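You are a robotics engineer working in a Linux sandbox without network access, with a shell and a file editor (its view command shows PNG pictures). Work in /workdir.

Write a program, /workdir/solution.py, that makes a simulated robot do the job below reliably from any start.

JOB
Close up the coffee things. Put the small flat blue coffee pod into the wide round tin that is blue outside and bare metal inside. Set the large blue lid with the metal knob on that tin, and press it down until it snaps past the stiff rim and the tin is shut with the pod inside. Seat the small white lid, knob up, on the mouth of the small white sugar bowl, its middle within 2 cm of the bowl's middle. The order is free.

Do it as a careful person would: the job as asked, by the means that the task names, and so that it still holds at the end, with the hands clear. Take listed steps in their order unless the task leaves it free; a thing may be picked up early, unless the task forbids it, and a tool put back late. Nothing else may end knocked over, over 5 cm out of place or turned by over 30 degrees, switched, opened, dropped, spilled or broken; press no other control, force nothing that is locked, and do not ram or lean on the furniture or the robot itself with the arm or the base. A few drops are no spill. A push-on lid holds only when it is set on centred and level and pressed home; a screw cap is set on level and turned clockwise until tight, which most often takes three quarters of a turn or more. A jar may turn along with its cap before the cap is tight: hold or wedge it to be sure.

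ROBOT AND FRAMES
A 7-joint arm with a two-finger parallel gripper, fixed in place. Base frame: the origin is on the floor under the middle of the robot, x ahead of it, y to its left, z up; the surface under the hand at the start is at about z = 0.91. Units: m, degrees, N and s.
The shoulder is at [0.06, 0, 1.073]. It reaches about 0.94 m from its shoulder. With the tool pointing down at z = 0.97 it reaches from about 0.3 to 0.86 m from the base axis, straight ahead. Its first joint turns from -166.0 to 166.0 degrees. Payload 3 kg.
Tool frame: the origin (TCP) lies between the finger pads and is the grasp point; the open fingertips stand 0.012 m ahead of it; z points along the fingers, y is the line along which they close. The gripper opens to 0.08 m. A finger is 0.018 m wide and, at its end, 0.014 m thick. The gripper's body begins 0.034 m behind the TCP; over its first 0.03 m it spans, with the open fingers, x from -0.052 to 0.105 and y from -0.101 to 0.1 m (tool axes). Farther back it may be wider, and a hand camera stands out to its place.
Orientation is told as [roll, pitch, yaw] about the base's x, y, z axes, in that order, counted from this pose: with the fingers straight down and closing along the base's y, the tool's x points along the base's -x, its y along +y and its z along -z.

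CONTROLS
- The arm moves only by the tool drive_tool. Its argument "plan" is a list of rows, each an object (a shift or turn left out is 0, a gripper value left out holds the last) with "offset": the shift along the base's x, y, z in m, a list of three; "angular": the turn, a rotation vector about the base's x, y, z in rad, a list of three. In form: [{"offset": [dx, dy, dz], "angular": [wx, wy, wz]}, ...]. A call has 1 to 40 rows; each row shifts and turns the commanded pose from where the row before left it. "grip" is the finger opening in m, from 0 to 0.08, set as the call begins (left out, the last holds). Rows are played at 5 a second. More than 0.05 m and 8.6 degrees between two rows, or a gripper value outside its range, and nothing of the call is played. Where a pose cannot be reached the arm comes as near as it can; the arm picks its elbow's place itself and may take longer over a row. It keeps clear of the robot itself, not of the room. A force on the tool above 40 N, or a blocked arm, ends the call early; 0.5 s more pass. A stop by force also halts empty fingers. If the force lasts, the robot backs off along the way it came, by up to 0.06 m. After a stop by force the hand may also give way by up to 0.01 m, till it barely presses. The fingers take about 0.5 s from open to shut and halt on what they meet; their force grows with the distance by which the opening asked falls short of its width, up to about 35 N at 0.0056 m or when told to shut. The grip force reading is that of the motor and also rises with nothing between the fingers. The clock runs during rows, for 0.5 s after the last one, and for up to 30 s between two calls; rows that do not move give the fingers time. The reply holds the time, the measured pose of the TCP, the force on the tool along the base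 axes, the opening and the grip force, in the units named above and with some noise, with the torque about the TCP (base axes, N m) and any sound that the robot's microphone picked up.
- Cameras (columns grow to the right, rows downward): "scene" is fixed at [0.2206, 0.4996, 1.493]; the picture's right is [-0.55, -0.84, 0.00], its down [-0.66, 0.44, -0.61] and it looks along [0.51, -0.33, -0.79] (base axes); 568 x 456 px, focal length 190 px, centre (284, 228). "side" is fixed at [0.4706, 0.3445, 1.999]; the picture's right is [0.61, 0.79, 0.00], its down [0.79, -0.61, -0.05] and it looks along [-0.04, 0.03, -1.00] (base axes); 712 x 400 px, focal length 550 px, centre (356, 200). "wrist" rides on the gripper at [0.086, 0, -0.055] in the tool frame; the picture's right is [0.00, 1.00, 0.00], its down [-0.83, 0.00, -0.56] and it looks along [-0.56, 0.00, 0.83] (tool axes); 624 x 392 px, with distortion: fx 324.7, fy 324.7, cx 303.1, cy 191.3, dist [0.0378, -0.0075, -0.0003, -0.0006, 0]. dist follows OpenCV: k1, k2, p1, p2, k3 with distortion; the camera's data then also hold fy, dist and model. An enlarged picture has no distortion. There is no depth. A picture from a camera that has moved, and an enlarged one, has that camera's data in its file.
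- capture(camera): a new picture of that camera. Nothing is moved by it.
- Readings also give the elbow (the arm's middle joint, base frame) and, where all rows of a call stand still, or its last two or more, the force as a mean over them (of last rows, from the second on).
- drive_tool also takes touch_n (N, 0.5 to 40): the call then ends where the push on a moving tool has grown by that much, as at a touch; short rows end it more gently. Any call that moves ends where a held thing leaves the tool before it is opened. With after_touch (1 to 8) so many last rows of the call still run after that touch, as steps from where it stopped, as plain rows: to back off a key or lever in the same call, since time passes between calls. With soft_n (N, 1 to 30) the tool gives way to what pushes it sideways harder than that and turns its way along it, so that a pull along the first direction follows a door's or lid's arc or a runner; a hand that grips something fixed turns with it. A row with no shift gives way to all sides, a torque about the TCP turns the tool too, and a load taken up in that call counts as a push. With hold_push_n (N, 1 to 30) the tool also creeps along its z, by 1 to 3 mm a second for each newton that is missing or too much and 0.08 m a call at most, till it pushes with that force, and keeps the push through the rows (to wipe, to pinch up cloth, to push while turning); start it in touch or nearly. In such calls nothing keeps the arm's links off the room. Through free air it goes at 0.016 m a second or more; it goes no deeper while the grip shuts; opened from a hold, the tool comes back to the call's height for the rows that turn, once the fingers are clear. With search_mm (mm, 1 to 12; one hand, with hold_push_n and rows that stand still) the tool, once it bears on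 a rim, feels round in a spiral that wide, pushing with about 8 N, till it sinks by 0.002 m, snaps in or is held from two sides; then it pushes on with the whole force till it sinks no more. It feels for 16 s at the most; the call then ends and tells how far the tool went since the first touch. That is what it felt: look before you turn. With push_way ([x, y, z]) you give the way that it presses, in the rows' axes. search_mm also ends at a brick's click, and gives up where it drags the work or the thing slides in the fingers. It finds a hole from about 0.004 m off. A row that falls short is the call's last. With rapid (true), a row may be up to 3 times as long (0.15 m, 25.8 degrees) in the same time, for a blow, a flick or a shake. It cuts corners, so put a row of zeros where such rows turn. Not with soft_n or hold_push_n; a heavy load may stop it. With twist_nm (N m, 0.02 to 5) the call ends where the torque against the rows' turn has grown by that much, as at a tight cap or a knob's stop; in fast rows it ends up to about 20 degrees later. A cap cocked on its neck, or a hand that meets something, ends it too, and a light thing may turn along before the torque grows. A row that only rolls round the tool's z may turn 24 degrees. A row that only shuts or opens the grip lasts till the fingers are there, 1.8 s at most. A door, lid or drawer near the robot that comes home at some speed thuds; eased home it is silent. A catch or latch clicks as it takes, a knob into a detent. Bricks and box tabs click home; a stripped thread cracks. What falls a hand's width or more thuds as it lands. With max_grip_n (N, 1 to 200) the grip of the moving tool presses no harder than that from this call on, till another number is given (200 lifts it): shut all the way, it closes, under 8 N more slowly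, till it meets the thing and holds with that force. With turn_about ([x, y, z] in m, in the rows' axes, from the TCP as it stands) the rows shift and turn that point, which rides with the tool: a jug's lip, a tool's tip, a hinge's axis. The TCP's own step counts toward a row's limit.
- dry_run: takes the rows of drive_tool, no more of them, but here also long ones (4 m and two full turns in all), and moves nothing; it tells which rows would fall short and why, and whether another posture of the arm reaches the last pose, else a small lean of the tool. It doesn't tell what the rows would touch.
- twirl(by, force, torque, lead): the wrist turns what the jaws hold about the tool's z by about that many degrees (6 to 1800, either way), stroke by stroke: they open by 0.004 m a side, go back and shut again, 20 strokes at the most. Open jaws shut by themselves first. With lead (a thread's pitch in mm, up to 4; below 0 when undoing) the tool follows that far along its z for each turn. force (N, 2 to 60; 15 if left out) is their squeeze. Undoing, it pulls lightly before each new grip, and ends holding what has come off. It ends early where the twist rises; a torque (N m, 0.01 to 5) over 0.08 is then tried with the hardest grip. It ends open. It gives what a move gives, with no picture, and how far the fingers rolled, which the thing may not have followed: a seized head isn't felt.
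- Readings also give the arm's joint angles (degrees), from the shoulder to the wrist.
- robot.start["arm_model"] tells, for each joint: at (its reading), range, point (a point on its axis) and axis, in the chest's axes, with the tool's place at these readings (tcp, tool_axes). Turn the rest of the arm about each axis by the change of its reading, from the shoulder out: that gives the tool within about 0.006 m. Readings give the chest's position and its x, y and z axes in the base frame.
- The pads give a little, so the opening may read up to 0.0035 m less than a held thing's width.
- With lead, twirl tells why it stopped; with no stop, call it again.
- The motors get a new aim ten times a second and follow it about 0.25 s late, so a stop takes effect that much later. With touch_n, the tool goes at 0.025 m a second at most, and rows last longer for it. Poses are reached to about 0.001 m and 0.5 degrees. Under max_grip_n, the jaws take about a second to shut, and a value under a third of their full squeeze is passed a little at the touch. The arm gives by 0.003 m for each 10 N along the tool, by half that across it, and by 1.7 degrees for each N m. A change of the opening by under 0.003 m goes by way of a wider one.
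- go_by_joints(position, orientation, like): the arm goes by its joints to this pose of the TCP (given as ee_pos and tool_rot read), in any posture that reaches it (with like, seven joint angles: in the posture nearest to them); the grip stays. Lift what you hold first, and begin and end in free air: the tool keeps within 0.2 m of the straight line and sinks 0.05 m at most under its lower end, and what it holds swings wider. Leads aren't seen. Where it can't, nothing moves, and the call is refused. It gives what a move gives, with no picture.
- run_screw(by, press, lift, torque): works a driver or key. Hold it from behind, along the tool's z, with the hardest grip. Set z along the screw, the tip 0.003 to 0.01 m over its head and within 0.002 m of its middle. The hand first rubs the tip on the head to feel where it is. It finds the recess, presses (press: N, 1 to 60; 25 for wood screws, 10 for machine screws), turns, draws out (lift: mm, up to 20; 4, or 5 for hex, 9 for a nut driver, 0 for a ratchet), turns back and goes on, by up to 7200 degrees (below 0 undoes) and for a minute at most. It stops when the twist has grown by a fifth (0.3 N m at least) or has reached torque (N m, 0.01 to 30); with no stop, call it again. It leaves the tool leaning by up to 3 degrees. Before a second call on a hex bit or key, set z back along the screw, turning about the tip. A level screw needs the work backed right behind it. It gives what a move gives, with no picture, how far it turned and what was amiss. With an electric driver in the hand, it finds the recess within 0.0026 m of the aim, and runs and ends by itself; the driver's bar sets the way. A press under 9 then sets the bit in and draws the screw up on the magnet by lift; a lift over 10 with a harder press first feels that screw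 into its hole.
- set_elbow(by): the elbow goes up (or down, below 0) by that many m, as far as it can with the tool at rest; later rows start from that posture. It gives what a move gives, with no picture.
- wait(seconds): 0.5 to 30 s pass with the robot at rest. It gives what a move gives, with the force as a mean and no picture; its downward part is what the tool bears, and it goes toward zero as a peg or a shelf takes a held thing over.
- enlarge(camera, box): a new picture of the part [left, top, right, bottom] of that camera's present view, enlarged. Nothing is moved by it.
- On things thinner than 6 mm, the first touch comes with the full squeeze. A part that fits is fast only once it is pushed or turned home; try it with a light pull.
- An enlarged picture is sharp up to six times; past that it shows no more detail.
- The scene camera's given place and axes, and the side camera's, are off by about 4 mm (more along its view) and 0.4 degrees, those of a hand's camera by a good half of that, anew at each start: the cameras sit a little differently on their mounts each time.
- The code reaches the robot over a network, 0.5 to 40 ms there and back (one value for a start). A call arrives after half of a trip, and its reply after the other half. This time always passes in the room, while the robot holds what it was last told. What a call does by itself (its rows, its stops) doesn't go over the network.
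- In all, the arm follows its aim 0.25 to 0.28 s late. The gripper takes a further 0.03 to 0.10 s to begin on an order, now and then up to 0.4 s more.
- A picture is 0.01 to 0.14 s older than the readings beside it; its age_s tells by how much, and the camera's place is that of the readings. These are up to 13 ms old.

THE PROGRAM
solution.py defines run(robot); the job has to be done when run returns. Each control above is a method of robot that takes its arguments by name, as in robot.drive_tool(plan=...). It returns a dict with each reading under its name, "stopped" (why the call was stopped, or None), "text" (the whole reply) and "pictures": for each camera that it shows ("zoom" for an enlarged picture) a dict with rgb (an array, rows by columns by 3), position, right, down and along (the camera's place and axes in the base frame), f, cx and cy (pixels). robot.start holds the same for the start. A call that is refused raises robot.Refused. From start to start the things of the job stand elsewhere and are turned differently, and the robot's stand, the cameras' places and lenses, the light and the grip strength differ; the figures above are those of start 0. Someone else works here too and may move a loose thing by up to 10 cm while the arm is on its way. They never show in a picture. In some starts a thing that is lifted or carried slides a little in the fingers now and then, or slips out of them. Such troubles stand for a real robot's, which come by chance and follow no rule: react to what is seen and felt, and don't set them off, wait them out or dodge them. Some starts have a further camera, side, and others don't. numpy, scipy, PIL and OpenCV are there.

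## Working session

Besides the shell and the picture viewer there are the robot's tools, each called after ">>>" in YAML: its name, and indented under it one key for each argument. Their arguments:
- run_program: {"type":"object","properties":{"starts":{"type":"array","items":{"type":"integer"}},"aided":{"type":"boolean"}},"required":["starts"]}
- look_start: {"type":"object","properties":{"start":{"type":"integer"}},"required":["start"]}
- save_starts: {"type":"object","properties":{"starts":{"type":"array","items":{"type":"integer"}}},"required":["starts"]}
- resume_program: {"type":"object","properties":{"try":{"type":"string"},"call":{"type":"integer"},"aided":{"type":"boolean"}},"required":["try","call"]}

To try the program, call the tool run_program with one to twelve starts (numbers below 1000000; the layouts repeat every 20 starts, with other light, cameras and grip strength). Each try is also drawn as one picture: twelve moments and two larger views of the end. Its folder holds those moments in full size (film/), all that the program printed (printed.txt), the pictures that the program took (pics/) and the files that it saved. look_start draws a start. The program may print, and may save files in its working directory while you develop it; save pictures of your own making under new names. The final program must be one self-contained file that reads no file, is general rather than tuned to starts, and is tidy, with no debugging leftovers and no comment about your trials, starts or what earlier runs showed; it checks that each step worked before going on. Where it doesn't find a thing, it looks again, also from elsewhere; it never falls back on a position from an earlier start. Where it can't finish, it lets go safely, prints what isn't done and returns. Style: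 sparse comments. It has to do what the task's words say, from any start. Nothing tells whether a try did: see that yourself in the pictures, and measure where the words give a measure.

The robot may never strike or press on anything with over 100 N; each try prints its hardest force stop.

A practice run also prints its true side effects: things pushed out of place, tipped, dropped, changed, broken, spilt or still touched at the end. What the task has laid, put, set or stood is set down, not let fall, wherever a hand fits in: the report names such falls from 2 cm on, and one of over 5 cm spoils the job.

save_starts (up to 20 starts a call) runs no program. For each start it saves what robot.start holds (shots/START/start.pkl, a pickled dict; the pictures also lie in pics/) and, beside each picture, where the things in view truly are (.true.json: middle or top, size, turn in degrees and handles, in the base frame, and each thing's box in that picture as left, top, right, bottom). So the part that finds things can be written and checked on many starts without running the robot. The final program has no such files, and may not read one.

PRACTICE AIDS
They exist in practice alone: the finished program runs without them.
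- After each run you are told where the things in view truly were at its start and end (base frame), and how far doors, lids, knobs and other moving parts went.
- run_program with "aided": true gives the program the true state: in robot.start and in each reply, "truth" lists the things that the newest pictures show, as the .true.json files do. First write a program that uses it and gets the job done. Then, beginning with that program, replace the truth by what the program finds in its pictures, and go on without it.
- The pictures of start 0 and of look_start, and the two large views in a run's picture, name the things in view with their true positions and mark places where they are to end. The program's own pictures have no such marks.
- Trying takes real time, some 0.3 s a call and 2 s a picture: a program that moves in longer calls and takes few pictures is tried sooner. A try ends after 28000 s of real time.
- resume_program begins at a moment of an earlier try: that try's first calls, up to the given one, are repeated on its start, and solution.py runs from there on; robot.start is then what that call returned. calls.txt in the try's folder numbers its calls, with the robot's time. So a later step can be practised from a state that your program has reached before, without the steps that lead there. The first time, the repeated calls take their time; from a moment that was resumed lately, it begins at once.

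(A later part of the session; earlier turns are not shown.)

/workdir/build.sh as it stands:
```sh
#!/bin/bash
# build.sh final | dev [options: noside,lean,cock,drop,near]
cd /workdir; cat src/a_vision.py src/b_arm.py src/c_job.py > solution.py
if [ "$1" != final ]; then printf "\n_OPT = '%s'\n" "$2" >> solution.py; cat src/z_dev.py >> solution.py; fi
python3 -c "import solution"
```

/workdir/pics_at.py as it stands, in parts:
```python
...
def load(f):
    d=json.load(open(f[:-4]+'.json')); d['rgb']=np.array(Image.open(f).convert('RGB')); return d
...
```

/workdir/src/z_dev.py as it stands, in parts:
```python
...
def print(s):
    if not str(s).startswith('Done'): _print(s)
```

>>> run_program:
  starts: [200,201,202,203,204,205,206,207,208,209]

```text
start 200: the program ran to its end; ended at 173 s after 189 calls; force stops 0; side effects: none; picture: runs/028_start200/film.png
truly, at the start (base frame, m): decaf pod middle [0.338, 0.314, 0.915], turned 38.0 degrees; biscuit tin middle [0.416, 0.594, 0.952], turned 74.0 degrees; sugar bowl lid middle [0.479, 0.3, 0.928], turned -130.0 degrees; sugar bowl middle [0.378, 0.2, 0.942], turned 160.0 degrees
truly, at the end (base frame, m): decaf pod middle [0.376, 0.628, 0.919], turned 109.0 degrees; biscuit tin middle [0.417, 0.596, 0.952], turned 74.0 degrees; sugar bowl lid middle [0.378, 0.202, 0.986], turned -137.0 degrees; sugar bowl middle [0.378, 0.201, 0.942], turned 160.0 degrees; lid middle [0.417, 0.596, 0.997], turned -109.0 degrees; sponge middle [0.778, 0.226, 0.926]
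truly, parts that move: spray bottle trigger turns from 0 (shut) to 20 (open) degrees: -0 at the start, -0 to -0 on the way, -0 at the end; tap lever turns from 0 (shut) to 40 (open) degrees: -0 at the start, -0 to -0 on the way, -0 at the end; tap spout turns from 0 (shut) to 60 (open) degrees: 0 at the start, 0 to 0 on the way, 0 at the end
Setback: it slipped out of the fingers
Setback: it slipped out of the fingers
Freeing the hand: stopped in row 2: the held thing left the tool; the commanded pose is now the measured one
Done: pod in the tin
Done: tin shut
Done: lid on the sugar bowl

start 201: the program ran to its end; ended at 178 s after 202 calls; force stops 0; side effects: none; picture: runs/028_start201/film.png
truly, at the start (base frame, m): decaf pod middle [0.255, 0.347, 0.915], turned 109.0 degrees; biscuit tin middle [0.461, 0.535, 0.952], turned -149.0 degrees; sugar bowl lid middle [0.452, 0.094, 0.928], turned 31.0 degrees; sugar bowl middle [0.375, 0.228, 0.942], turned 13.0 degrees; lid middle [0.588, 0.277, 0.927], turned -135.0 degrees
truly, at the end (base frame, m): decaf pod middle [0.423, 0.57, 0.919], turned 73.0 degrees; biscuit tin middle [0.46, 0.534, 0.952], turned -149.0 degrees; sugar bowl lid middle [0.375, 0.228, 0.986], turned 47.0 degrees; sugar bowl middle [0.375, 0.228, 0.942], turned 13.0 degrees; lid middle [0.46, 0.534, 0.999], turned -111.0 degrees; sponge middle [0.813, 0.191, 0.926]
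truly, parts that move: tap lever turns from 0 (shut) to 40 (open) degrees: -0 at the start, -0 to -0 on the way, -0 at the end
Setback: the pod is not where it should be
Setback: it slipped out of the fingers
Setback: it slipped out of the fingers
Done: pod in the tin
Done: tin shut
Done: lid on the sugar bowl

start 202: the program ran to its end; ended at 144 s after 149 calls; force stops 0; side effects: none; picture: runs/028_start202/film.png
truly, at the start (base frame, m): decaf pod middle [0.278, 0.269, 0.915], turned 10.0 degrees; biscuit tin middle [0.329, 0.608, 0.952], turned -42.0 degrees; sugar bowl lid middle [0.488, 0.165, 0.928], turned 107.0 degrees; sugar bowl middle [0.308, 0.373, 0.942], turned -141.0 degrees; lid middle [0.573, 0.333, 0.927], turned -135.0 degrees
truly, at the end (base frame, m): decaf pod middle [0.29, 0.635, 0.919], turned -62.0 degrees; biscuit tin middle [0.329, 0.608, 0.952], turned -42.0 degrees; sugar bowl lid middle [0.308, 0.372, 0.986], turned 138.0 degrees; sugar bowl middle [0.308, 0.373, 0.942], turned -141.0 degrees; lid middle [0.329, 0.608, 0.997], turned -103.0 degrees
truly, parts that move: sink unit cupboard door turns from 0 (shut) to 94 (open) degrees: 0 at the start, 0 to 0 on the way, 0 at the end; tap lever turns from 0 (shut) to 40 (open) degrees: -0 at the start, -0 to -0 on the way, -0 at the end; tap spout turns from 0 (shut) to 60 (open) degrees: 0 at the start, 0 to 0 on the way, 0 at the end
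Setback: the pod is not where it should be
Done: pod in the tin
Done: tin shut
Done: lid on the sugar bowl

start 203: the program ran to its end; ended at 147 s after 157 calls; force stops 0; side effects: none; picture: runs/028_start203/film.png
truly, at the start (base frame, m): decaf pod middle [0.375, 0.706, 0.915], turned 136.0 degrees; biscuit tin middle [0.45, 0.561, 0.952], turned -130.0 degrees; sugar bowl lid middle [0.467, 0.148, 0.928], turned 98.0 degrees; sugar bowl middle [0.506, 0.332, 0.942], turned 162.0 degrees
truly, at the end (base frame, m): decaf pod middle [0.413, 0.593, 0.919], turned -162.0 degrees; biscuit tin middle [0.45, 0.561, 0.952], turned -130.0 degrees; sugar bowl lid middle [0.506, 0.332, 0.986], turned 109.0 degrees; sugar bowl middle [0.506, 0.332, 0.942], turned 162.0 degrees; lid middle [0.45, 0.561, 0.997], turned -119.0 degrees; sponge middle [0.778, 0.226, 0.926]
truly, parts that move: tap lever turns from 0 (shut) to 40 (open) degrees: -0 at the start, -0 to -0 on the way, -0 at the end; tap spout turns from 0 (shut) to 60 (open) degrees: 0 at the start, 0 to 0 on the way, 0 at the end
Setback: it slipped out of the fingers
Done: pod in the tin
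Done: tin shut
Done: lid on the sugar bowl

start 204: the program ran to its end; ended at 126 s after 131 calls; force stops 0; side effects: none; picture: runs/028_start204/film.png
truly, at the start (base frame, m): decaf pod middle [0.192, 0.328, 0.915], turned 46.0 degrees; biscuit tin middle [0.332, 0.577, 0.952], turned 131.0 degrees; sugar bowl lid middle [0.514, 0.162, 0.928], turned -65.0 degrees; sugar bowl middle [0.356, 0.331, 0.942], turned -18.0 degrees; tap spout middle [0.182, 0.98, 1.182], turned to 0.0 degrees (shut 0.0, open 60.0)
truly, at the end (base frame, m): decaf pod middle [0.296, 0.603, 0.919], turned 34.0 degrees; biscuit tin middle [0.332, 0.577, 0.952], turned 131.0 degrees; sugar bowl lid middle [0.357, 0.331, 0.986], turned -40.0 degrees; sugar bowl middle [0.356, 0.331, 0.942], turned -18.0 degrees; lid middle [0.332, 0.577, 0.998], turned -106.0 degrees
truly, parts that move: tap spout turns from 0 (shut) to 60 (open) degrees: 0 at the start, 0 to 0 on the way, 0 at the end; tap lever turns from 0 (shut) to 40 (open) degrees: -0 at the start, -0 to -0 on the way, -0 at the end
Done: pod in the tin
Done: tin shut
Done: lid on the sugar bowl

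start 205: the program ran to its end; ended at 122 s after 129 calls; force stops 0; side effects: none; picture: runs/028_start205/film.png
truly, at the start (base frame, m): decaf pod middle [0.493, 0.274, 0.915], turned -127.0 degrees; biscuit tin middle [0.76, 0.195, 0.952], turned 86.0 degrees; sugar bowl lid middle [0.586, -0.125, 0.928], turned 1.0 degrees; sugar bowl middle [0.558, 0.158, 0.942], turned 118.0 degrees
truly, at the end (base frame, m): decaf pod middle [0.752, 0.239, 0.919], turned -113.0 degrees; biscuit tin middle [0.76, 0.194, 0.952], turned 86.0 degrees; sugar bowl lid middle [0.559, 0.158, 0.986], turned 29.0 degrees; sugar bowl middle [0.558, 0.158, 0.942], turned 118.0 degrees; lid middle [0.76, 0.194, 0.997], turned -162.0 degrees
truly, parts that move: tap lever turns from 0 (shut) to 40 (open) degrees: -0 at the start, -0 to -0 on the way, -0 at the end; tap spout turns from 0 (shut) to 60 (open) degrees: 0 at the start, 0 to 0 on the way, 0 at the end
Done: pod in the tin
Done: tin shut
Done: lid on the sugar bowl

start 206: the program ran to its end; ended at 189 s after 218 calls; force stops 0; side effects: none; picture: runs/028_start206/film.png
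truly, at the start (base frame, m): decaf pod middle [0.215, 0.392, 0.915], turned -26.0 degrees; biscuit tin middle [0.414, 0.644, 0.952], turned -32.0 degrees; sugar bowl lid middle [0.467, 0.185, 0.928], turned -34.0 degrees; sugar bowl middle [0.339, 0.286, 0.942], turned -43.0 degrees
truly, at the end (base frame, m): decaf pod middle [0.376, 0.675, 0.919], turned -81.0 degrees; biscuit tin middle [0.414, 0.646, 0.952], turned -33.0 degrees; sugar bowl lid middle [0.339, 0.285, 0.986], turned -22.0 degrees; sugar bowl middle [0.339, 0.286, 0.942], turned -43.0 degrees; lid middle [0.414, 0.646, 0.997], turned -113.0 degrees
truly, parts that move: spray bottle trigger turns from 0 (shut) to 20 (open) degrees: -0 at the start, -0 to -0 on the way, -0 at the end; tap spout turns from 0 (shut) to 60 (open) degrees: 0 at the start, 0 to 0 on the way, 0 at the end; tap lever turns from 0 (shut) to 40 (open) degrees: -0 at the start, -0 to -0 on the way, -0 at the end
Setback: the pod has slid in the fingers
Setback: it slipped out of the fingers
Freeing the hand: stopped in row 2: the held thing left the tool; the commanded pose is now the measured one
Setback: it slipped out of the fingers
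Done: pod in the tin
Done: tin shut
Done: lid on the sugar bowl

start 207: the program ran to its end; ended at 170 s after 190 calls; force stops 0; side effects: none; picture: runs/028_start207/film.png
truly, at the start (base frame, m): decaf pod middle [0.19, 0.421, 0.915], turned 109.0 degrees; biscuit tin middle [0.344, 0.551, 0.952], turned 47.0 degrees; sugar bowl lid middle [0.561, 0.144, 0.928], turned 153.0 degrees; sugar bowl middle [0.326, 0.299, 0.942], turned 63.0 degrees
truly, at the end (base frame, m): decaf pod middle [0.307, 0.581, 0.919], turned 82.0 degrees; biscuit tin middle [0.345, 0.552, 0.952], turned 47.0 degrees; sugar bowl lid middle [0.325, 0.299, 0.986], turned 178.0 degrees; sugar bowl middle [0.326, 0.299, 0.942], turned 63.0 degrees; lid middle [0.345, 0.552, 0.998], turned -105.0 degrees
truly, parts that move: tap spout turns from 0 (shut) to 60 (open) degrees: 0 at the start, 0 to 0 on the way, 0 at the end; tap lever turns from 0 (shut) to 40 (open) degrees: -0 at the start, -0 to -0 on the way, -0 at the end
Setback: the pod has slid in the fingers
Setback: it slipped out of the fingers
Done: pod in the tin
Done: tin shut
Done: lid on the sugar bowl

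start 208: the program ran to its end; ended at 122 s after 126 calls; force stops 0; side effects: none; picture: runs/028_start208/film.png
truly, at the start (base frame, m): decaf pod middle [0.246, 0.392, 0.915], turned 134.0 degrees; biscuit tin middle [0.358, 0.603, 0.952], turned -71.0 degrees; sugar bowl lid middle [0.436, 0.198, 0.928], turned 37.0 degrees; sugar bowl middle [0.282, 0.288, 0.942], turned -1.0 degrees; lid middle [0.557, 0.317, 0.927], turned -135.0 degrees
truly, at the end (base frame, m): decaf pod middle [0.314, 0.635, 0.919], turned -156.0 degrees; biscuit tin middle [0.357, 0.604, 0.952], turned -71.0 degrees; sugar bowl lid middle [0.281, 0.288, 0.986], turned 59.0 degrees; sugar bowl middle [0.282, 0.288, 0.942], turned -1.0 degrees; lid middle [0.357, 0.604, 0.998], turned -105.0 degrees
truly, parts that move: tap spout turns from 0 (shut) to 60 (open) degrees: 0 at the start, 0 to 0 on the way, 0 at the end; tap lever turns from 0 (shut) to 40 (open) degrees: -0 at the start, -0 to -0 on the way, -0 at the end
Done: pod in the tin
Done: tin shut
Done: lid on the sugar bowl

start 209: the program ran to its end; ended at 179 s after 191 calls; force stops 0; side effects: none; picture: runs/028_start209/film.png
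truly, at the start (base frame, m): decaf pod middle [0.286, 0.33, 0.915], turned 134.0 degrees; biscuit tin middle [0.336, 0.524, 0.952], turned -119.0 degrees; sugar bowl lid middle [0.389, 0.151, 0.928], turned 4.0 degrees; sugar bowl middle [0.141, 0.381, 0.942], turned -126.0 degrees; sponge middle [0.742, 0.191, 0.926]
truly, at the end (base frame, m): decaf pod middle [0.295, 0.551, 0.919], turned 60.0 degrees; biscuit tin middle [0.335, 0.525, 0.952], turned -119.0 degrees; sugar bowl lid middle [0.141, 0.381, 0.986], turned 55.0 degrees; sugar bowl middle [0.141, 0.381, 0.942], turned -126.0 degrees; lid middle [0.335, 0.525, 0.998], turned -108.0 degrees
truly, parts that move: spray bottle trigger turns from 0 (shut) to 20 (open) degrees: -0 at the start, -0 to -0 on the way, -0 at the end; tap lever turns from 0 (shut) to 40 (open) degrees: -0 at the start, -0 to -0 on the way, -0 at the end; tap spout turns from 0 (shut) to 60 (open) degrees: 0 at the start, 0 to 0 on the way, 0 at the end
Setback: it slipped out of the fingers
Setback: it slipped out of the fingers
Done: pod in the tin
Done: tin shut
Done: lid on the sugar bowl
```

```bash
cd /workdir && sed -n 36,42p runs/028_start200/calls.txt | cut -c1-200; ls runs/028_start200; for s in 200 201 203 206 207 209; do echo -n "$s: "; grep -oE "grip.{0,4}0\.(062|041|04)\b" runs/028_start$s/calls.txt | grep -oE "0\.[0-9]+" | tr '\n' ' '; echo; done
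```

```text
36 39.4 s drive_tool
37 39.5 s capture
38 42.8 s drive_tool
39 43.6 s drive_tool
40 43.6 s enlarge
41 43.6 s enlarge
42 43.7 s capture
calls.txt
film
film.png
pics
printed.txt
solution.py
200: 
201: 
203: 
206: 
207: 
209: 
```

```bash
cd /workdir && cp solution.py final_v1.py && ./build.sh dev
```

```text
(no output)
```

>>> run_program:
  starts: [200,201,203,206,207,209]
  aided: true

```text
start 200: the program ran to its end; ended at 132 s after 132 calls; force stops 0; side effects: none; picture: runs/029_start200/film.png
truly, at the start (base frame, m): decaf pod middle [0.338, 0.314, 0.915], turned 38.0 degrees; biscuit tin middle [0.416, 0.594, 0.952], turned 74.0 degrees; sugar bowl lid middle [0.479, 0.3, 0.928], turned -130.0 degrees; sugar bowl middle [0.378, 0.2, 0.942], turned 160.0 degrees
truly, at the end (base frame, m): decaf pod middle [0.379, 0.625, 0.919], turned 109.0 degrees; biscuit tin middle [0.416, 0.595, 0.952], turned 74.0 degrees; sugar bowl lid middle [0.376, 0.2, 0.986], turned -135.0 degrees; sugar bowl middle [0.377, 0.2, 0.942], turned 160.0 degrees; lid middle [0.416, 0.595, 0.998], turned -113.0 degrees; sponge middle [0.778, 0.226, 0.926]
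truly, parts that move: spray bottle trigger turns from 0 (shut) to 20 (open) degrees: -0 at the start, -0 to -0 on the way, -0 at the end; tap lever turns from 0 (shut) to 40 (open) degrees: -0 at the start, -0 to -0 on the way, -0 at the end; tap spout turns from 0 (shut) to 60 (open) degrees: 0 at the start, 0 to 0 on the way, 0 at the end

start 201: the program ran to its end; ended at 142 s after 154 calls; force stops 0; side effects: none; picture: runs/029_start201/film.png
truly, at the start (base frame, m): decaf pod middle [0.255, 0.347, 0.915], turned 109.0 degrees; biscuit tin middle [0.461, 0.535, 0.952], turned -149.0 degrees; sugar bowl lid middle [0.452, 0.094, 0.928], turned 31.0 degrees; sugar bowl middle [0.375, 0.228, 0.942], turned 13.0 degrees; lid middle [0.588, 0.277, 0.927], turned -135.0 degrees
truly, at the end (base frame, m): decaf pod middle [0.427, 0.57, 0.919], turned 74.0 degrees; biscuit tin middle [0.462, 0.535, 0.952], turned -149.0 degrees; sugar bowl lid middle [0.375, 0.227, 0.986], turned 50.0 degrees; sugar bowl middle [0.375, 0.228, 0.942], turned 13.0 degrees; lid middle [0.462, 0.535, 0.999], turned -111.0 degrees; sponge middle [0.813, 0.191, 0.926]
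truly, parts that move: tap lever turns from 0 (shut) to 40 (open) degrees: -0 at the start, -0 to -0 on the way, -0 at the end
Setback: the pod is not where it should be

start 203: the program ran to its end; ended at 150 s after 158 calls; force stops 0; side effects: none; picture: runs/029_start203/film.png
truly, at the start (base frame, m): decaf pod middle [0.375, 0.706, 0.915], turned 136.0 degrees; biscuit tin middle [0.45, 0.561, 0.952], turned -130.0 degrees; sugar bowl lid middle [0.467, 0.148, 0.928], turned 98.0 degrees; sugar bowl middle [0.506, 0.332, 0.942], turned 162.0 degrees
truly, at the end (base frame, m): decaf pod middle [0.416, 0.594, 0.919], turned -164.0 degrees; biscuit tin middle [0.451, 0.562, 0.952], turned -130.0 degrees; sugar bowl lid middle [0.505, 0.334, 0.986], turned 107.0 degrees; sugar bowl middle [0.505, 0.333, 0.942], turned 161.0 degrees; lid middle [0.451, 0.561, 0.997], turned -117.0 degrees; sponge middle [0.778, 0.226, 0.926]
truly, parts that move: tap lever turns from 0 (shut) to 40 (open) degrees: -0 at the start, -0 to -0 on the way, -0 at the end; tap spout turns from 0 (shut) to 60 (open) degrees: 0 at the start, 0 to 0 on the way, 0 at the end
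Setback: it slipped out of the fingers

start 206: the program ran to its end; ended at 193 s after 216 calls; force stops 0; side effects: none; picture: runs/029_start206/film.png
truly, at the start (base frame, m): decaf pod middle [0.215, 0.392, 0.915], turned -26.0 degrees; biscuit tin middle [0.414, 0.644, 0.952], turned -32.0 degrees; sugar bowl lid middle [0.467, 0.185, 0.928], turned -34.0 degrees; sugar bowl middle [0.339, 0.286, 0.942], turned -43.0 degrees
truly, at the end (base frame, m): decaf pod middle [0.373, 0.675, 0.919], turned 27.0 degrees; biscuit tin middle [0.414, 0.645, 0.952], turned -32.0 degrees; sugar bowl lid middle [0.339, 0.286, 0.986], turned -15.0 degrees; sugar bowl middle [0.339, 0.286, 0.942], turned -43.0 degrees; lid middle [0.414, 0.645, 0.997], turned -113.0 degrees
truly, parts that move: spray bottle trigger turns from 0 (shut) to 20 (open) degrees: -0 at the start, -0 to -0 on the way, -0 at the end; tap spout turns from 0 (shut) to 60 (open) degrees: 0 at the start, 0 to 0 on the way, 0 at the end; tap lever turns from 0 (shut) to 40 (open) degrees: -0 at the start, -0 to -0 on the way, -0 at the end
Setback: the pod is not where it should be
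Setback: the pod lay badly and is put down for a better grip
Setback: it slipped out of the fingers

start 207: the program ran to its end; ended at 130 s after 134 calls; force stops 0; side effects: none; picture: runs/029_start207/film.png
truly, at the start (base frame, m): decaf pod middle [0.19, 0.421, 0.915], turned 109.0 degrees; biscuit tin middle [0.344, 0.551, 0.952], turned 47.0 degrees; sugar bowl lid middle [0.561, 0.144, 0.928], turned 153.0 degrees; sugar bowl middle [0.326, 0.299, 0.942], turned 63.0 degrees
truly, at the end (base frame, m): decaf pod middle [0.308, 0.581, 0.919], turned 80.0 degrees; biscuit tin middle [0.346, 0.553, 0.952], turned 47.0 degrees; sugar bowl lid middle [0.326, 0.299, 0.986], turned -179.0 degrees; sugar bowl middle [0.326, 0.299, 0.942], turned 63.0 degrees; lid middle [0.345, 0.553, 0.999], turned -105.0 degrees
truly, parts that move: tap spout turns from 0 (shut) to 60 (open) degrees: 0 at the start, 0 to 0 on the way, 0 at the end; tap lever turns from 0 (shut) to 40 (open) degrees: -0 at the start, -0 to -0 on the way, -0 at the end

start 209: the program ran to its end; ended at 131 s after 128 calls; force stops 0; side effects: none; picture: runs/029_start209/film.png
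truly, at the start (base frame, m): decaf pod middle [0.286, 0.33, 0.915], turned 134.0 degrees; biscuit tin middle [0.336, 0.524, 0.952], turned -119.0 degrees; sugar bowl lid middle [0.389, 0.151, 0.928], turned 4.0 degrees; sugar bowl middle [0.141, 0.381, 0.942], turned -126.0 degrees; sponge middle [0.742, 0.191, 0.926]
truly, at the end (base frame, m): decaf pod middle [0.293, 0.554, 0.919], turned 62.0 degrees; biscuit tin middle [0.336, 0.525, 0.952], turned -119.0 degrees; sugar bowl lid middle [0.14, 0.383, 0.986], turned 54.0 degrees; sugar bowl middle [0.141, 0.382, 0.942], turned -126.0 degrees; lid middle [0.336, 0.525, 0.999], turned -110.0 degrees
truly, parts that move: spray bottle trigger turns from 0 (shut) to 20 (open) degrees: -0 at the start, -0 to -0 on the way, -0 at the end; tap lever turns from 0 (shut) to 40 (open) degrees: -0 at the start, -0 to -0 on the way, -0 at the end; tap spout turns from 0 (shut) to 60 (open) degrees: 0 at the start, 0 to 0 on the way, 0 at the end
```

```bash
cd /workdir && ./build.sh final; for s in 200 201 203 206 207 209; do echo == $s; grep -E "pod_slide|pick\[|stow_pod\[\] T|shut_tin\[\] T|cover_bowl\[\] T|thud|calibrate" runs/029_start$s/log.txt | cut -c1-130; done
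```

```text
== 200
* t26.7 calibrate[] -> True [0.3,-0.4,0.6,-4.2,0.9,0.9] 0.9097
* t49.7 pick['pod'] -> None 
* t51.4 pod_slide[] -> 0.0 true -0.0002
* t75.4 pick['blue lid'] -> None 
* t113.9 pick['white lid'] -> None 
== 201
* t27.5 calibrate[] -> True [-1.5,-1.4,-0.3,-2.9,-4.6,0.6] 0.9102
* t41.0 pick['pod'] TROUBLE the pod is not where it should be
* t41.0 stow_pod[] TROUBLE the pod is not where it should be
* t59.5 pick['pod'] -> None 
* t62.0 pod_slide[] -> 0.0 true 0.0001
* t86.5 pick['blue lid'] -> None 
* t122.5 pick['white lid'] -> None 
== 203
* t30.5 calibrate[] -> True [-0.3,-1.0,-4.0,3.5,5.4,3.5] 0.9102
* t51.3 pick['pod'] -> None 
* t52.2 pod_slide[] -> 0.0003 true 0.0004
* t77.6 pick['blue lid'] -> None 
* t111.1 pick['white lid'] -> None 
* t113.4 cover_bowl[] TROUBLE it slipped out of the fingers
* t131.2 pick['white lid'] -> None 
== 206
* t26.9 calibrate[] -> True [-0.2,1.1,-1.7,-4.2,3.3,1.7] 0.9096
* t41.1 pick['pod'] TROUBLE the pod is not where it should be
* t41.1 stow_pod[] TROUBLE the pod is not where it should be
* t62.0 pick['pod'] TROUBLE the pod lay badly and is put down for a better grip
* t62.0 stow_pod[] TROUBLE the pod lay badly and is put down for a better grip
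* t88.8 pick['pod'] -> None 
* t90.5 pod_slide[] -> 0.0 true -0.0005
* t118.5 pick['blue lid'] -> None 
* t120.6 shut_tin[] TROUBLE it slipped out of the fingers
* t140.3 pick['blue lid'] -> None 
* t178.0 pick['white lid'] -> None 
== 207
* t28.6 calibrate[] -> True [3.1,-0.4,-3.9,0.9,2.0,-2.8] 0.9096
* t45.2 pick['pod'] -> None 
* t46.3 pod_slide[] -> 0.0 true -0.0010
* t72.6 pick['blue lid'] -> None 
* t110.9 pick['white lid'] -> None 
== 209
* t29.9 calibrate[] -> True [1.9,0.5,1.3,2.3,3.1,-5.5] 0.9100
* t50.2 pick['pod'] -> None 
* t51.4 pod_slide[] -> 0.0 true 0.0001
* t77.1 pick['blue lid'] -> None 
* t114.4 pick['white lid'] -> None 
```

```bash
cd /workdir && cat > grips.py <<'E'
import sys,glob,json,numpy as np
from PIL import Image
for run in sorted(glob.glob('runs/'+sys.argv[1])):
    out=[]
    for f in sorted(glob.glob(run+'/pics/*_wrist.json')):
        z=json.load(open(f))['position'][2]
        if z<0.9812: out.append(f'pod({(z-0.055-0.922)*1e3:.1f})')
        elif 0.994<z<0.9995:
            p=np.array(Image.open(f[:-5]+'.png').convert('RGB')).astype(int)[200,300]; out.append('blue' if p[2]>p[0]+20 else 'white')
    print(run[5:],*out)
E
python3 grips.py '028*'; cmp solution.py final_v1.py && echo same
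```

```text
028_start200 pod(0.2) blue white white white
028_start201 pod(1.3) blue blue blue white
028_start202 pod(-0.5) blue white
028_start203 pod(1.2) blue blue white
028_start204 pod(-0.0) blue white
028_start205 pod(0.3) blue white
028_start206 pod(-0.4) pod(0.5) blue blue white white
028_start207 pod(0.2) pod(0.8) blue white white
028_start208 pod(0.4) blue white
028_start209 pod(0.6) blue white white white
same
```

>>> run_program:
  starts: [210,211,212,213,214,215,216,217,218,219]

```text
start 210: the program ran to its end; ended at 152 s after 165 calls; force stops 0; side effects: none; picture: runs/030_start210/film.png
truly, at the start (base frame, m): decaf pod middle [0.207, 0.496, 0.915], turned 47.0 degrees; biscuit tin middle [0.439, 0.595, 0.952], turned -130.0 degrees; sugar bowl lid middle [0.373, 0.12, 0.928], turned 138.0 degrees; sugar bowl middle [0.245, 0.245, 0.942], turned -46.0 degrees; lid middle [0.562, 0.4, 0.927], turned -135.0 degrees
truly, at the end (base frame, m): decaf pod middle [0.398, 0.626, 0.919], turned 7.0 degrees; biscuit tin middle [0.438, 0.595, 0.952], turned -130.0 degrees; sugar bowl lid middle [0.245, 0.246, 0.986], turned 161.0 degrees; sugar bowl middle [0.245, 0.245, 0.942], turned -45.0 degrees; lid middle [0.438, 0.594, 0.997], turned -115.0 degrees
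truly, parts that move: spray bottle trigger turns from 0 (shut) to 20 (open) degrees: -0 at the start, -0 to -0 on the way, -0 at the end; tap spout turns from 0 (shut) to 60 (open) degrees: 0 at the start, 0 to 0 on the way, 0 at the end; tap lever turns from 0 (shut) to 40 (open) degrees: -0 at the start, -0 to -0 on the way, -0 at the end
Setback: the pod is not where it should be
Done: pod in the tin
Done: tin shut
Done: lid on the sugar bowl

start 211: the program ran to its end; ended at 122 s after 126 calls; force stops 0; side effects: none; picture: runs/030_start211/film.png
truly, at the start (base frame, m): decaf pod middle [0.171, 0.471, 0.915], turned -9.0 degrees; biscuit tin middle [0.437, 0.578, 0.952], turned -160.0 degrees; sugar bowl lid middle [0.43, 0.171, 0.928], turned 158.0 degrees; sugar bowl middle [0.31, 0.377, 0.942], turned -152.0 degrees
truly, at the end (base frame, m): decaf pod middle [0.399, 0.611, 0.919], turned -69.0 degrees; biscuit tin middle [0.437, 0.579, 0.952], turned -160.0 degrees; sugar bowl lid middle [0.309, 0.377, 0.986], turned -174.0 degrees; sugar bowl middle [0.31, 0.377, 0.942], turned -152.0 degrees; lid middle [0.437, 0.579, 0.998], turned -113.0 degrees
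truly, parts that move: tap lever turns from 0 (shut) to 40 (open) degrees: -0 at the start, -0 to -0 on the way, -0 at the end
Done: pod in the tin
Done: tin shut
Done: lid on the sugar bowl

start 212: the program ran to its end; ended at 175 s after 168 calls; force stops 0; side effects: none; picture: runs/030_start212/film.png
truly, at the start (base frame, m): decaf pod middle [0.425, 0.393, 0.915], turned -17.0 degrees; biscuit tin middle [0.423, 0.674, 0.952], turned 31.0 degrees; sugar bowl lid middle [0.44, 0.202, 0.928], turned -117.0 degrees; sugar bowl middle [0.304, 0.304, 0.942], turned 4.0 degrees
truly, at the end (base frame, m): decaf pod middle [0.385, 0.7, 0.919], turned 155.0 degrees; biscuit tin middle [0.423, 0.675, 0.952], turned 31.0 degrees; sugar bowl lid middle [0.303, 0.304, 0.986], turned -98.0 degrees; sugar bowl middle [0.303, 0.304, 0.942], turned 4.0 degrees; lid middle [0.423, 0.675, 0.998], turned -110.0 degrees
truly, parts that move: tap spout turns from 0 (shut) to 60 (open) degrees: 0 at the start, 0 to 0 on the way, 0 at the end; spray bottle trigger turns from 0 (shut) to 20 (open) degrees: -0 at the start, -0 to -0 on the way, -0 at the end; tap lever turns from 0 (shut) to 40 (open) degrees: -0 at the start, -0 to -0 on the way, -0 at the end
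Setback: the pod is not where it should be
Setback: the pod lay badly and is put down for a better grip
Done: pod in the tin
Done: tin shut
Done: lid on the sugar bowl

start 213: the program ran to its end; ended at 160 s after 173 calls; force stops 0; side effects: none; picture: runs/030_start213/film.png
truly, at the start (base frame, m): decaf pod middle [0.247, 0.346, 0.915], turned 161.0 degrees; biscuit tin middle [0.426, 0.612, 0.952], turned -43.0 degrees; sugar bowl lid middle [0.394, 0.322, 0.928], turned 17.0 degrees; sugar bowl middle [0.173, 0.431, 0.942], turned -103.0 degrees; lid middle [0.607, 0.296, 0.927], turned -135.0 degrees
truly, at the end (base frame, m): decaf pod middle [0.391, 0.641, 0.919], turned 134.0 degrees; biscuit tin middle [0.428, 0.613, 0.952], turned -43.0 degrees; sugar bowl lid middle [0.173, 0.432, 0.986], turned 56.0 degrees; sugar bowl middle [0.173, 0.431, 0.942], turned -103.0 degrees; lid middle [0.427, 0.613, 0.997], turned -106.0 degrees; tap spout middle [0.182, 0.91, 1.182], turned to 0.0 degrees (shut 0.0, open 60.0)
truly, parts that move: tap spout turns from 0 (shut) to 60 (open) degrees: 0 at the start, 0 to 0 on the way, 0 at the end; tap lever turns from 0 (shut) to 40 (open) degrees: -0 at the start, -0 to -0 on the way, -0 at the end
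Setback: the pod is not where it should be
Setback: it slipped out of the fingers
Done: pod in the tin
Done: tin shut
Done: lid on the sugar bowl

start 214: the program ran to its end; ended at 143 s after 155 calls; force stops 0; side effects: none; picture: runs/030_start214/film.png
truly, at the start (base frame, m): decaf pod middle [0.204, 0.538, 0.915], turned 174.0 degrees; biscuit tin middle [0.412, 0.623, 0.952], turned -175.0 degrees; sugar bowl lid middle [0.453, 0.122, 0.928], turned -165.0 degrees; sugar bowl middle [0.324, 0.294, 0.942], turned -18.0 degrees
truly, at the end (base frame, m): decaf pod middle [0.377, 0.653, 0.919], turned 136.0 degrees; biscuit tin middle [0.414, 0.623, 0.952], turned -175.0 degrees; sugar bowl lid middle [0.323, 0.292, 0.986], turned -138.0 degrees; sugar bowl middle [0.323, 0.293, 0.942], turned -18.0 degrees; lid middle [0.414, 0.623, 0.997], turned -109.0 degrees
truly, parts that move: tap spout turns from 0 (shut) to 60 (open) degrees: 0 at the start, 0 to 0 on the way, 0 at the end; tap lever turns from 0 (shut) to 40 (open) degrees: -0 at the start, -0 to -0 on the way, -0 at the end
Setback: it slipped out of the fingers
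Done: pod in the tin
Done: tin shut
Done: lid on the sugar bowl

start 215: the program ran to its end; ended at 125 s after 127 calls; force stops 0; side effects: none; picture: runs/030_start215/film.png
truly, at the start (base frame, m): decaf pod middle [0.368, 0.145, 0.915], turned -25.0 degrees; biscuit tin middle [0.816, 0.153, 0.952], turned 121.0 degrees; sugar bowl lid middle [0.452, -0.02, 0.928], turned 141.0 degrees; sugar bowl middle [0.576, -0.067, 0.942], turned -99.0 degrees
truly, at the end (base frame, m): decaf pod middle [0.811, 0.198, 0.919], turned -57.0 degrees; biscuit tin middle [0.817, 0.153, 0.952], turned 121.0 degrees; sugar bowl lid middle [0.577, -0.068, 0.986], turned 138.0 degrees; sugar bowl middle [0.576, -0.067, 0.942], turned -99.0 degrees; lid middle [0.817, 0.153, 0.998], turned -157.0 degrees; sponge middle [0.66, -0.39, 0.926]; spray bottle middle [1.06, -0.15, 1.161], turned -90.0 degrees
truly, parts that move: spray bottle trigger turns from 0 (shut) to 20 (open) degrees: -0 at the start, -0 to -0 on the way, -0 at the end; tap spout turns from 0 (shut) to 60 (open) degrees: 0 at the start, 0 to 0 on the way, 0 at the end; tap lever turns from 0 (shut) to 40 (open) degrees: -0 at the start, -0 to -0 on the way, -0 at the end
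Done: pod in the tin
Done: tin shut
Done: lid on the sugar bowl

start 216: the program ran to its end; ended at 143 s after 139 calls; force stops 0; side effects: none; picture: runs/030_start216/film.png
truly, at the start (base frame, m): decaf pod middle [0.348, 0.427, 0.915], turned 42.0 degrees; biscuit tin middle [0.453, 0.642, 0.952], turned 152.0 degrees; sugar bowl lid middle [0.462, 0.209, 0.928], turned 61.0 degrees; sugar bowl middle [0.329, 0.312, 0.942], turned -28.0 degrees
truly, at the end (base frame, m): decaf pod middle [0.415, 0.672, 0.919], turned -146.0 degrees; biscuit tin middle [0.453, 0.642, 0.952], turned 152.0 degrees; sugar bowl lid middle [0.328, 0.311, 0.986], turned 80.0 degrees; sugar bowl middle [0.329, 0.312, 0.942], turned -28.0 degrees; lid middle [0.453, 0.642, 0.997], turned -108.0 degrees
truly, parts that move: tap spout turns from 0 (shut) to 60 (open) degrees: 0 at the start, 0 to 0 on the way, 0 at the end; tap lever turns from 0 (shut) to 40 (open) degrees: -0 at the start, -0 to -0 on the way, -0 at the end
Done: pod in the tin
Done: tin shut
Done: lid on the sugar bowl

start 217: the program ran to its end; ended at 137 s after 149 calls; force stops 0; side effects: none; picture: runs/030_start217/film.png
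truly, at the start (base frame, m): decaf pod middle [0.118, 0.459, 0.915], turned -71.0 degrees; biscuit tin middle [0.419, 0.652, 0.952], turned 69.0 degrees; sugar bowl lid middle [0.353, 0.224, 0.928], turned -148.0 degrees; sugar bowl middle [0.301, 0.383, 0.942], turned 44.0 degrees
truly, at the end (base frame, m): decaf pod middle [0.379, 0.68, 0.919], turned -107.0 degrees; biscuit tin middle [0.418, 0.652, 0.952], turned 69.0 degrees; sugar bowl lid middle [0.301, 0.383, 0.986], turned -129.0 degrees; sugar bowl middle [0.301, 0.383, 0.942], turned 44.0 degrees; lid middle [0.418, 0.652, 0.999], turned -110.0 degrees
truly, parts that move: tap spout turns from 0 (shut) to 60 (open) degrees: 0 at the start, 0 to 0 on the way, 0 at the end; spray bottle trigger turns from 0 (shut) to 20 (open) degrees: -0 at the start, -0 to -0 on the way, -0 at the end; tap lever turns from 0 (shut) to 40 (open) degrees: -0 at the start, -0 to -0 on the way, -0 at the end
Setback: the pod is not where it should be
Done: pod in the tin
Done: tin shut
Done: lid on the sugar bowl

start 218: the program ran to its end; ended at 150 s after 157 calls; force stops 0; side effects: none; picture: runs/030_start218/film.png
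truly, at the start (base frame, m): decaf pod middle [0.231, 0.531, 0.915], turned -50.0 degrees; biscuit tin middle [0.392, 0.621, 0.952], turned -160.0 degrees; sugar bowl lid middle [0.477, 0.271, 0.928], turned -43.0 degrees; sugar bowl middle [0.386, 0.168, 0.942], turned 158.0 degrees
truly, at the end (base frame, m): decaf pod middle [0.356, 0.65, 0.919], turned -62.0 degrees; biscuit tin middle [0.393, 0.622, 0.952], turned -160.0 degrees; sugar bowl lid middle [0.386, 0.168, 0.986], turned -49.0 degrees; sugar bowl middle [0.386, 0.168, 0.942], turned 158.0 degrees; sponge middle [0.778, 0.226, 0.926]
truly, parts that move: tap spout turns from 0 (shut) to 60 (open) degrees: 0 at the start, 0 to 0 on the way, 0 at the end; spray bottle trigger turns from 0 (shut) to 20 (open) degrees: -0 at the start, -0 to -0 on the way, -0 at the end; tap lever turns from 0 (shut) to 40 (open) degrees: -0 at the start, -0 to -0 on the way, -0 at the end
Setback: it slipped out of the fingers
Done: pod in the tin
Done: tin shut
Done: lid on the sugar bowl

start 219: the program ran to its end; ended at 133 s after 135 calls; force stops 0; side effects: none; picture: runs/030_start219/film.png
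truly, at the start (base frame, m): decaf pod middle [0.119, 0.536, 0.915], turned -168.0 degrees; biscuit tin middle [0.324, 0.624, 0.952], turned 17.0 degrees; sugar bowl lid middle [0.472, 0.293, 0.928], turned -53.0 degrees; sugar bowl middle [0.18, 0.444, 0.942], turned -72.0 degrees
truly, at the end (base frame, m): decaf pod middle [0.283, 0.648, 0.919], turned 156.0 degrees; biscuit tin middle [0.325, 0.624, 0.952], turned 17.0 degrees; sugar bowl lid middle [0.18, 0.445, 0.986], turned -17.0 degrees; sugar bowl middle [0.18, 0.444, 0.942], turned -72.0 degrees; lid middle [0.325, 0.624, 0.997], turned -114.0 degrees
truly, parts that move: spray bottle trigger turns from 0 (shut) to 20 (open) degrees: -0 at the start, -0 to -0 on the way, -0 at the end; tap lever turns from 0 (shut) to 40 (open) degrees: -0 at the start, -0 to -0 on the way, -0 at the end; tap spout turns from 0 (shut) to 60 (open) degrees: 0 at the start, 0 to 0 on the way, 0 at the end
Done: pod in the tin
Done: tin shut
Done: lid on the sugar bowl
```

```bash
cd /workdir && grep -h "'grip': 0.0}.*g0.04" runs/02[79]*/log.txt | sed -E 's/.*t[0-9.]+ \[[^,]*,[^,]*,([0-9.]+)\].* F([-0-9.]+).*/\1(\2)/' | tr '\n' ' '; python3 grips.py '030*'
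```

```text
0.9229(0.11) 0.9235(0.22) 0.9229(0.07) 0.923(-0.08) 0.9233(-0.13) 0.9225(0.33) 0.9236(0.13) 0.9239(0.11) 0.9227(-0.14) 0.9232(0.04) 0.9244(-0.01) 0.9246(-0.07) 0.9226(0.12) 0.9225(0.14) 0.9237(-0.06) 030_start210 pod(3.0) blue white
030_start211 pod(0.3) blue white
030_start212 pod(-31.9) pod(-37.0) pod(0.1) blue white
030_start213 pod(0.6) blue white white
030_start214 pod(0.8) blue white white
030_start215 pod(-0.2) blue white
030_start216 pod(0.3) blue white
030_start217 pod(1.0) blue white white
030_start218 pod(1.3) blue blue white
030_start219 pod(1.0) blue white
```

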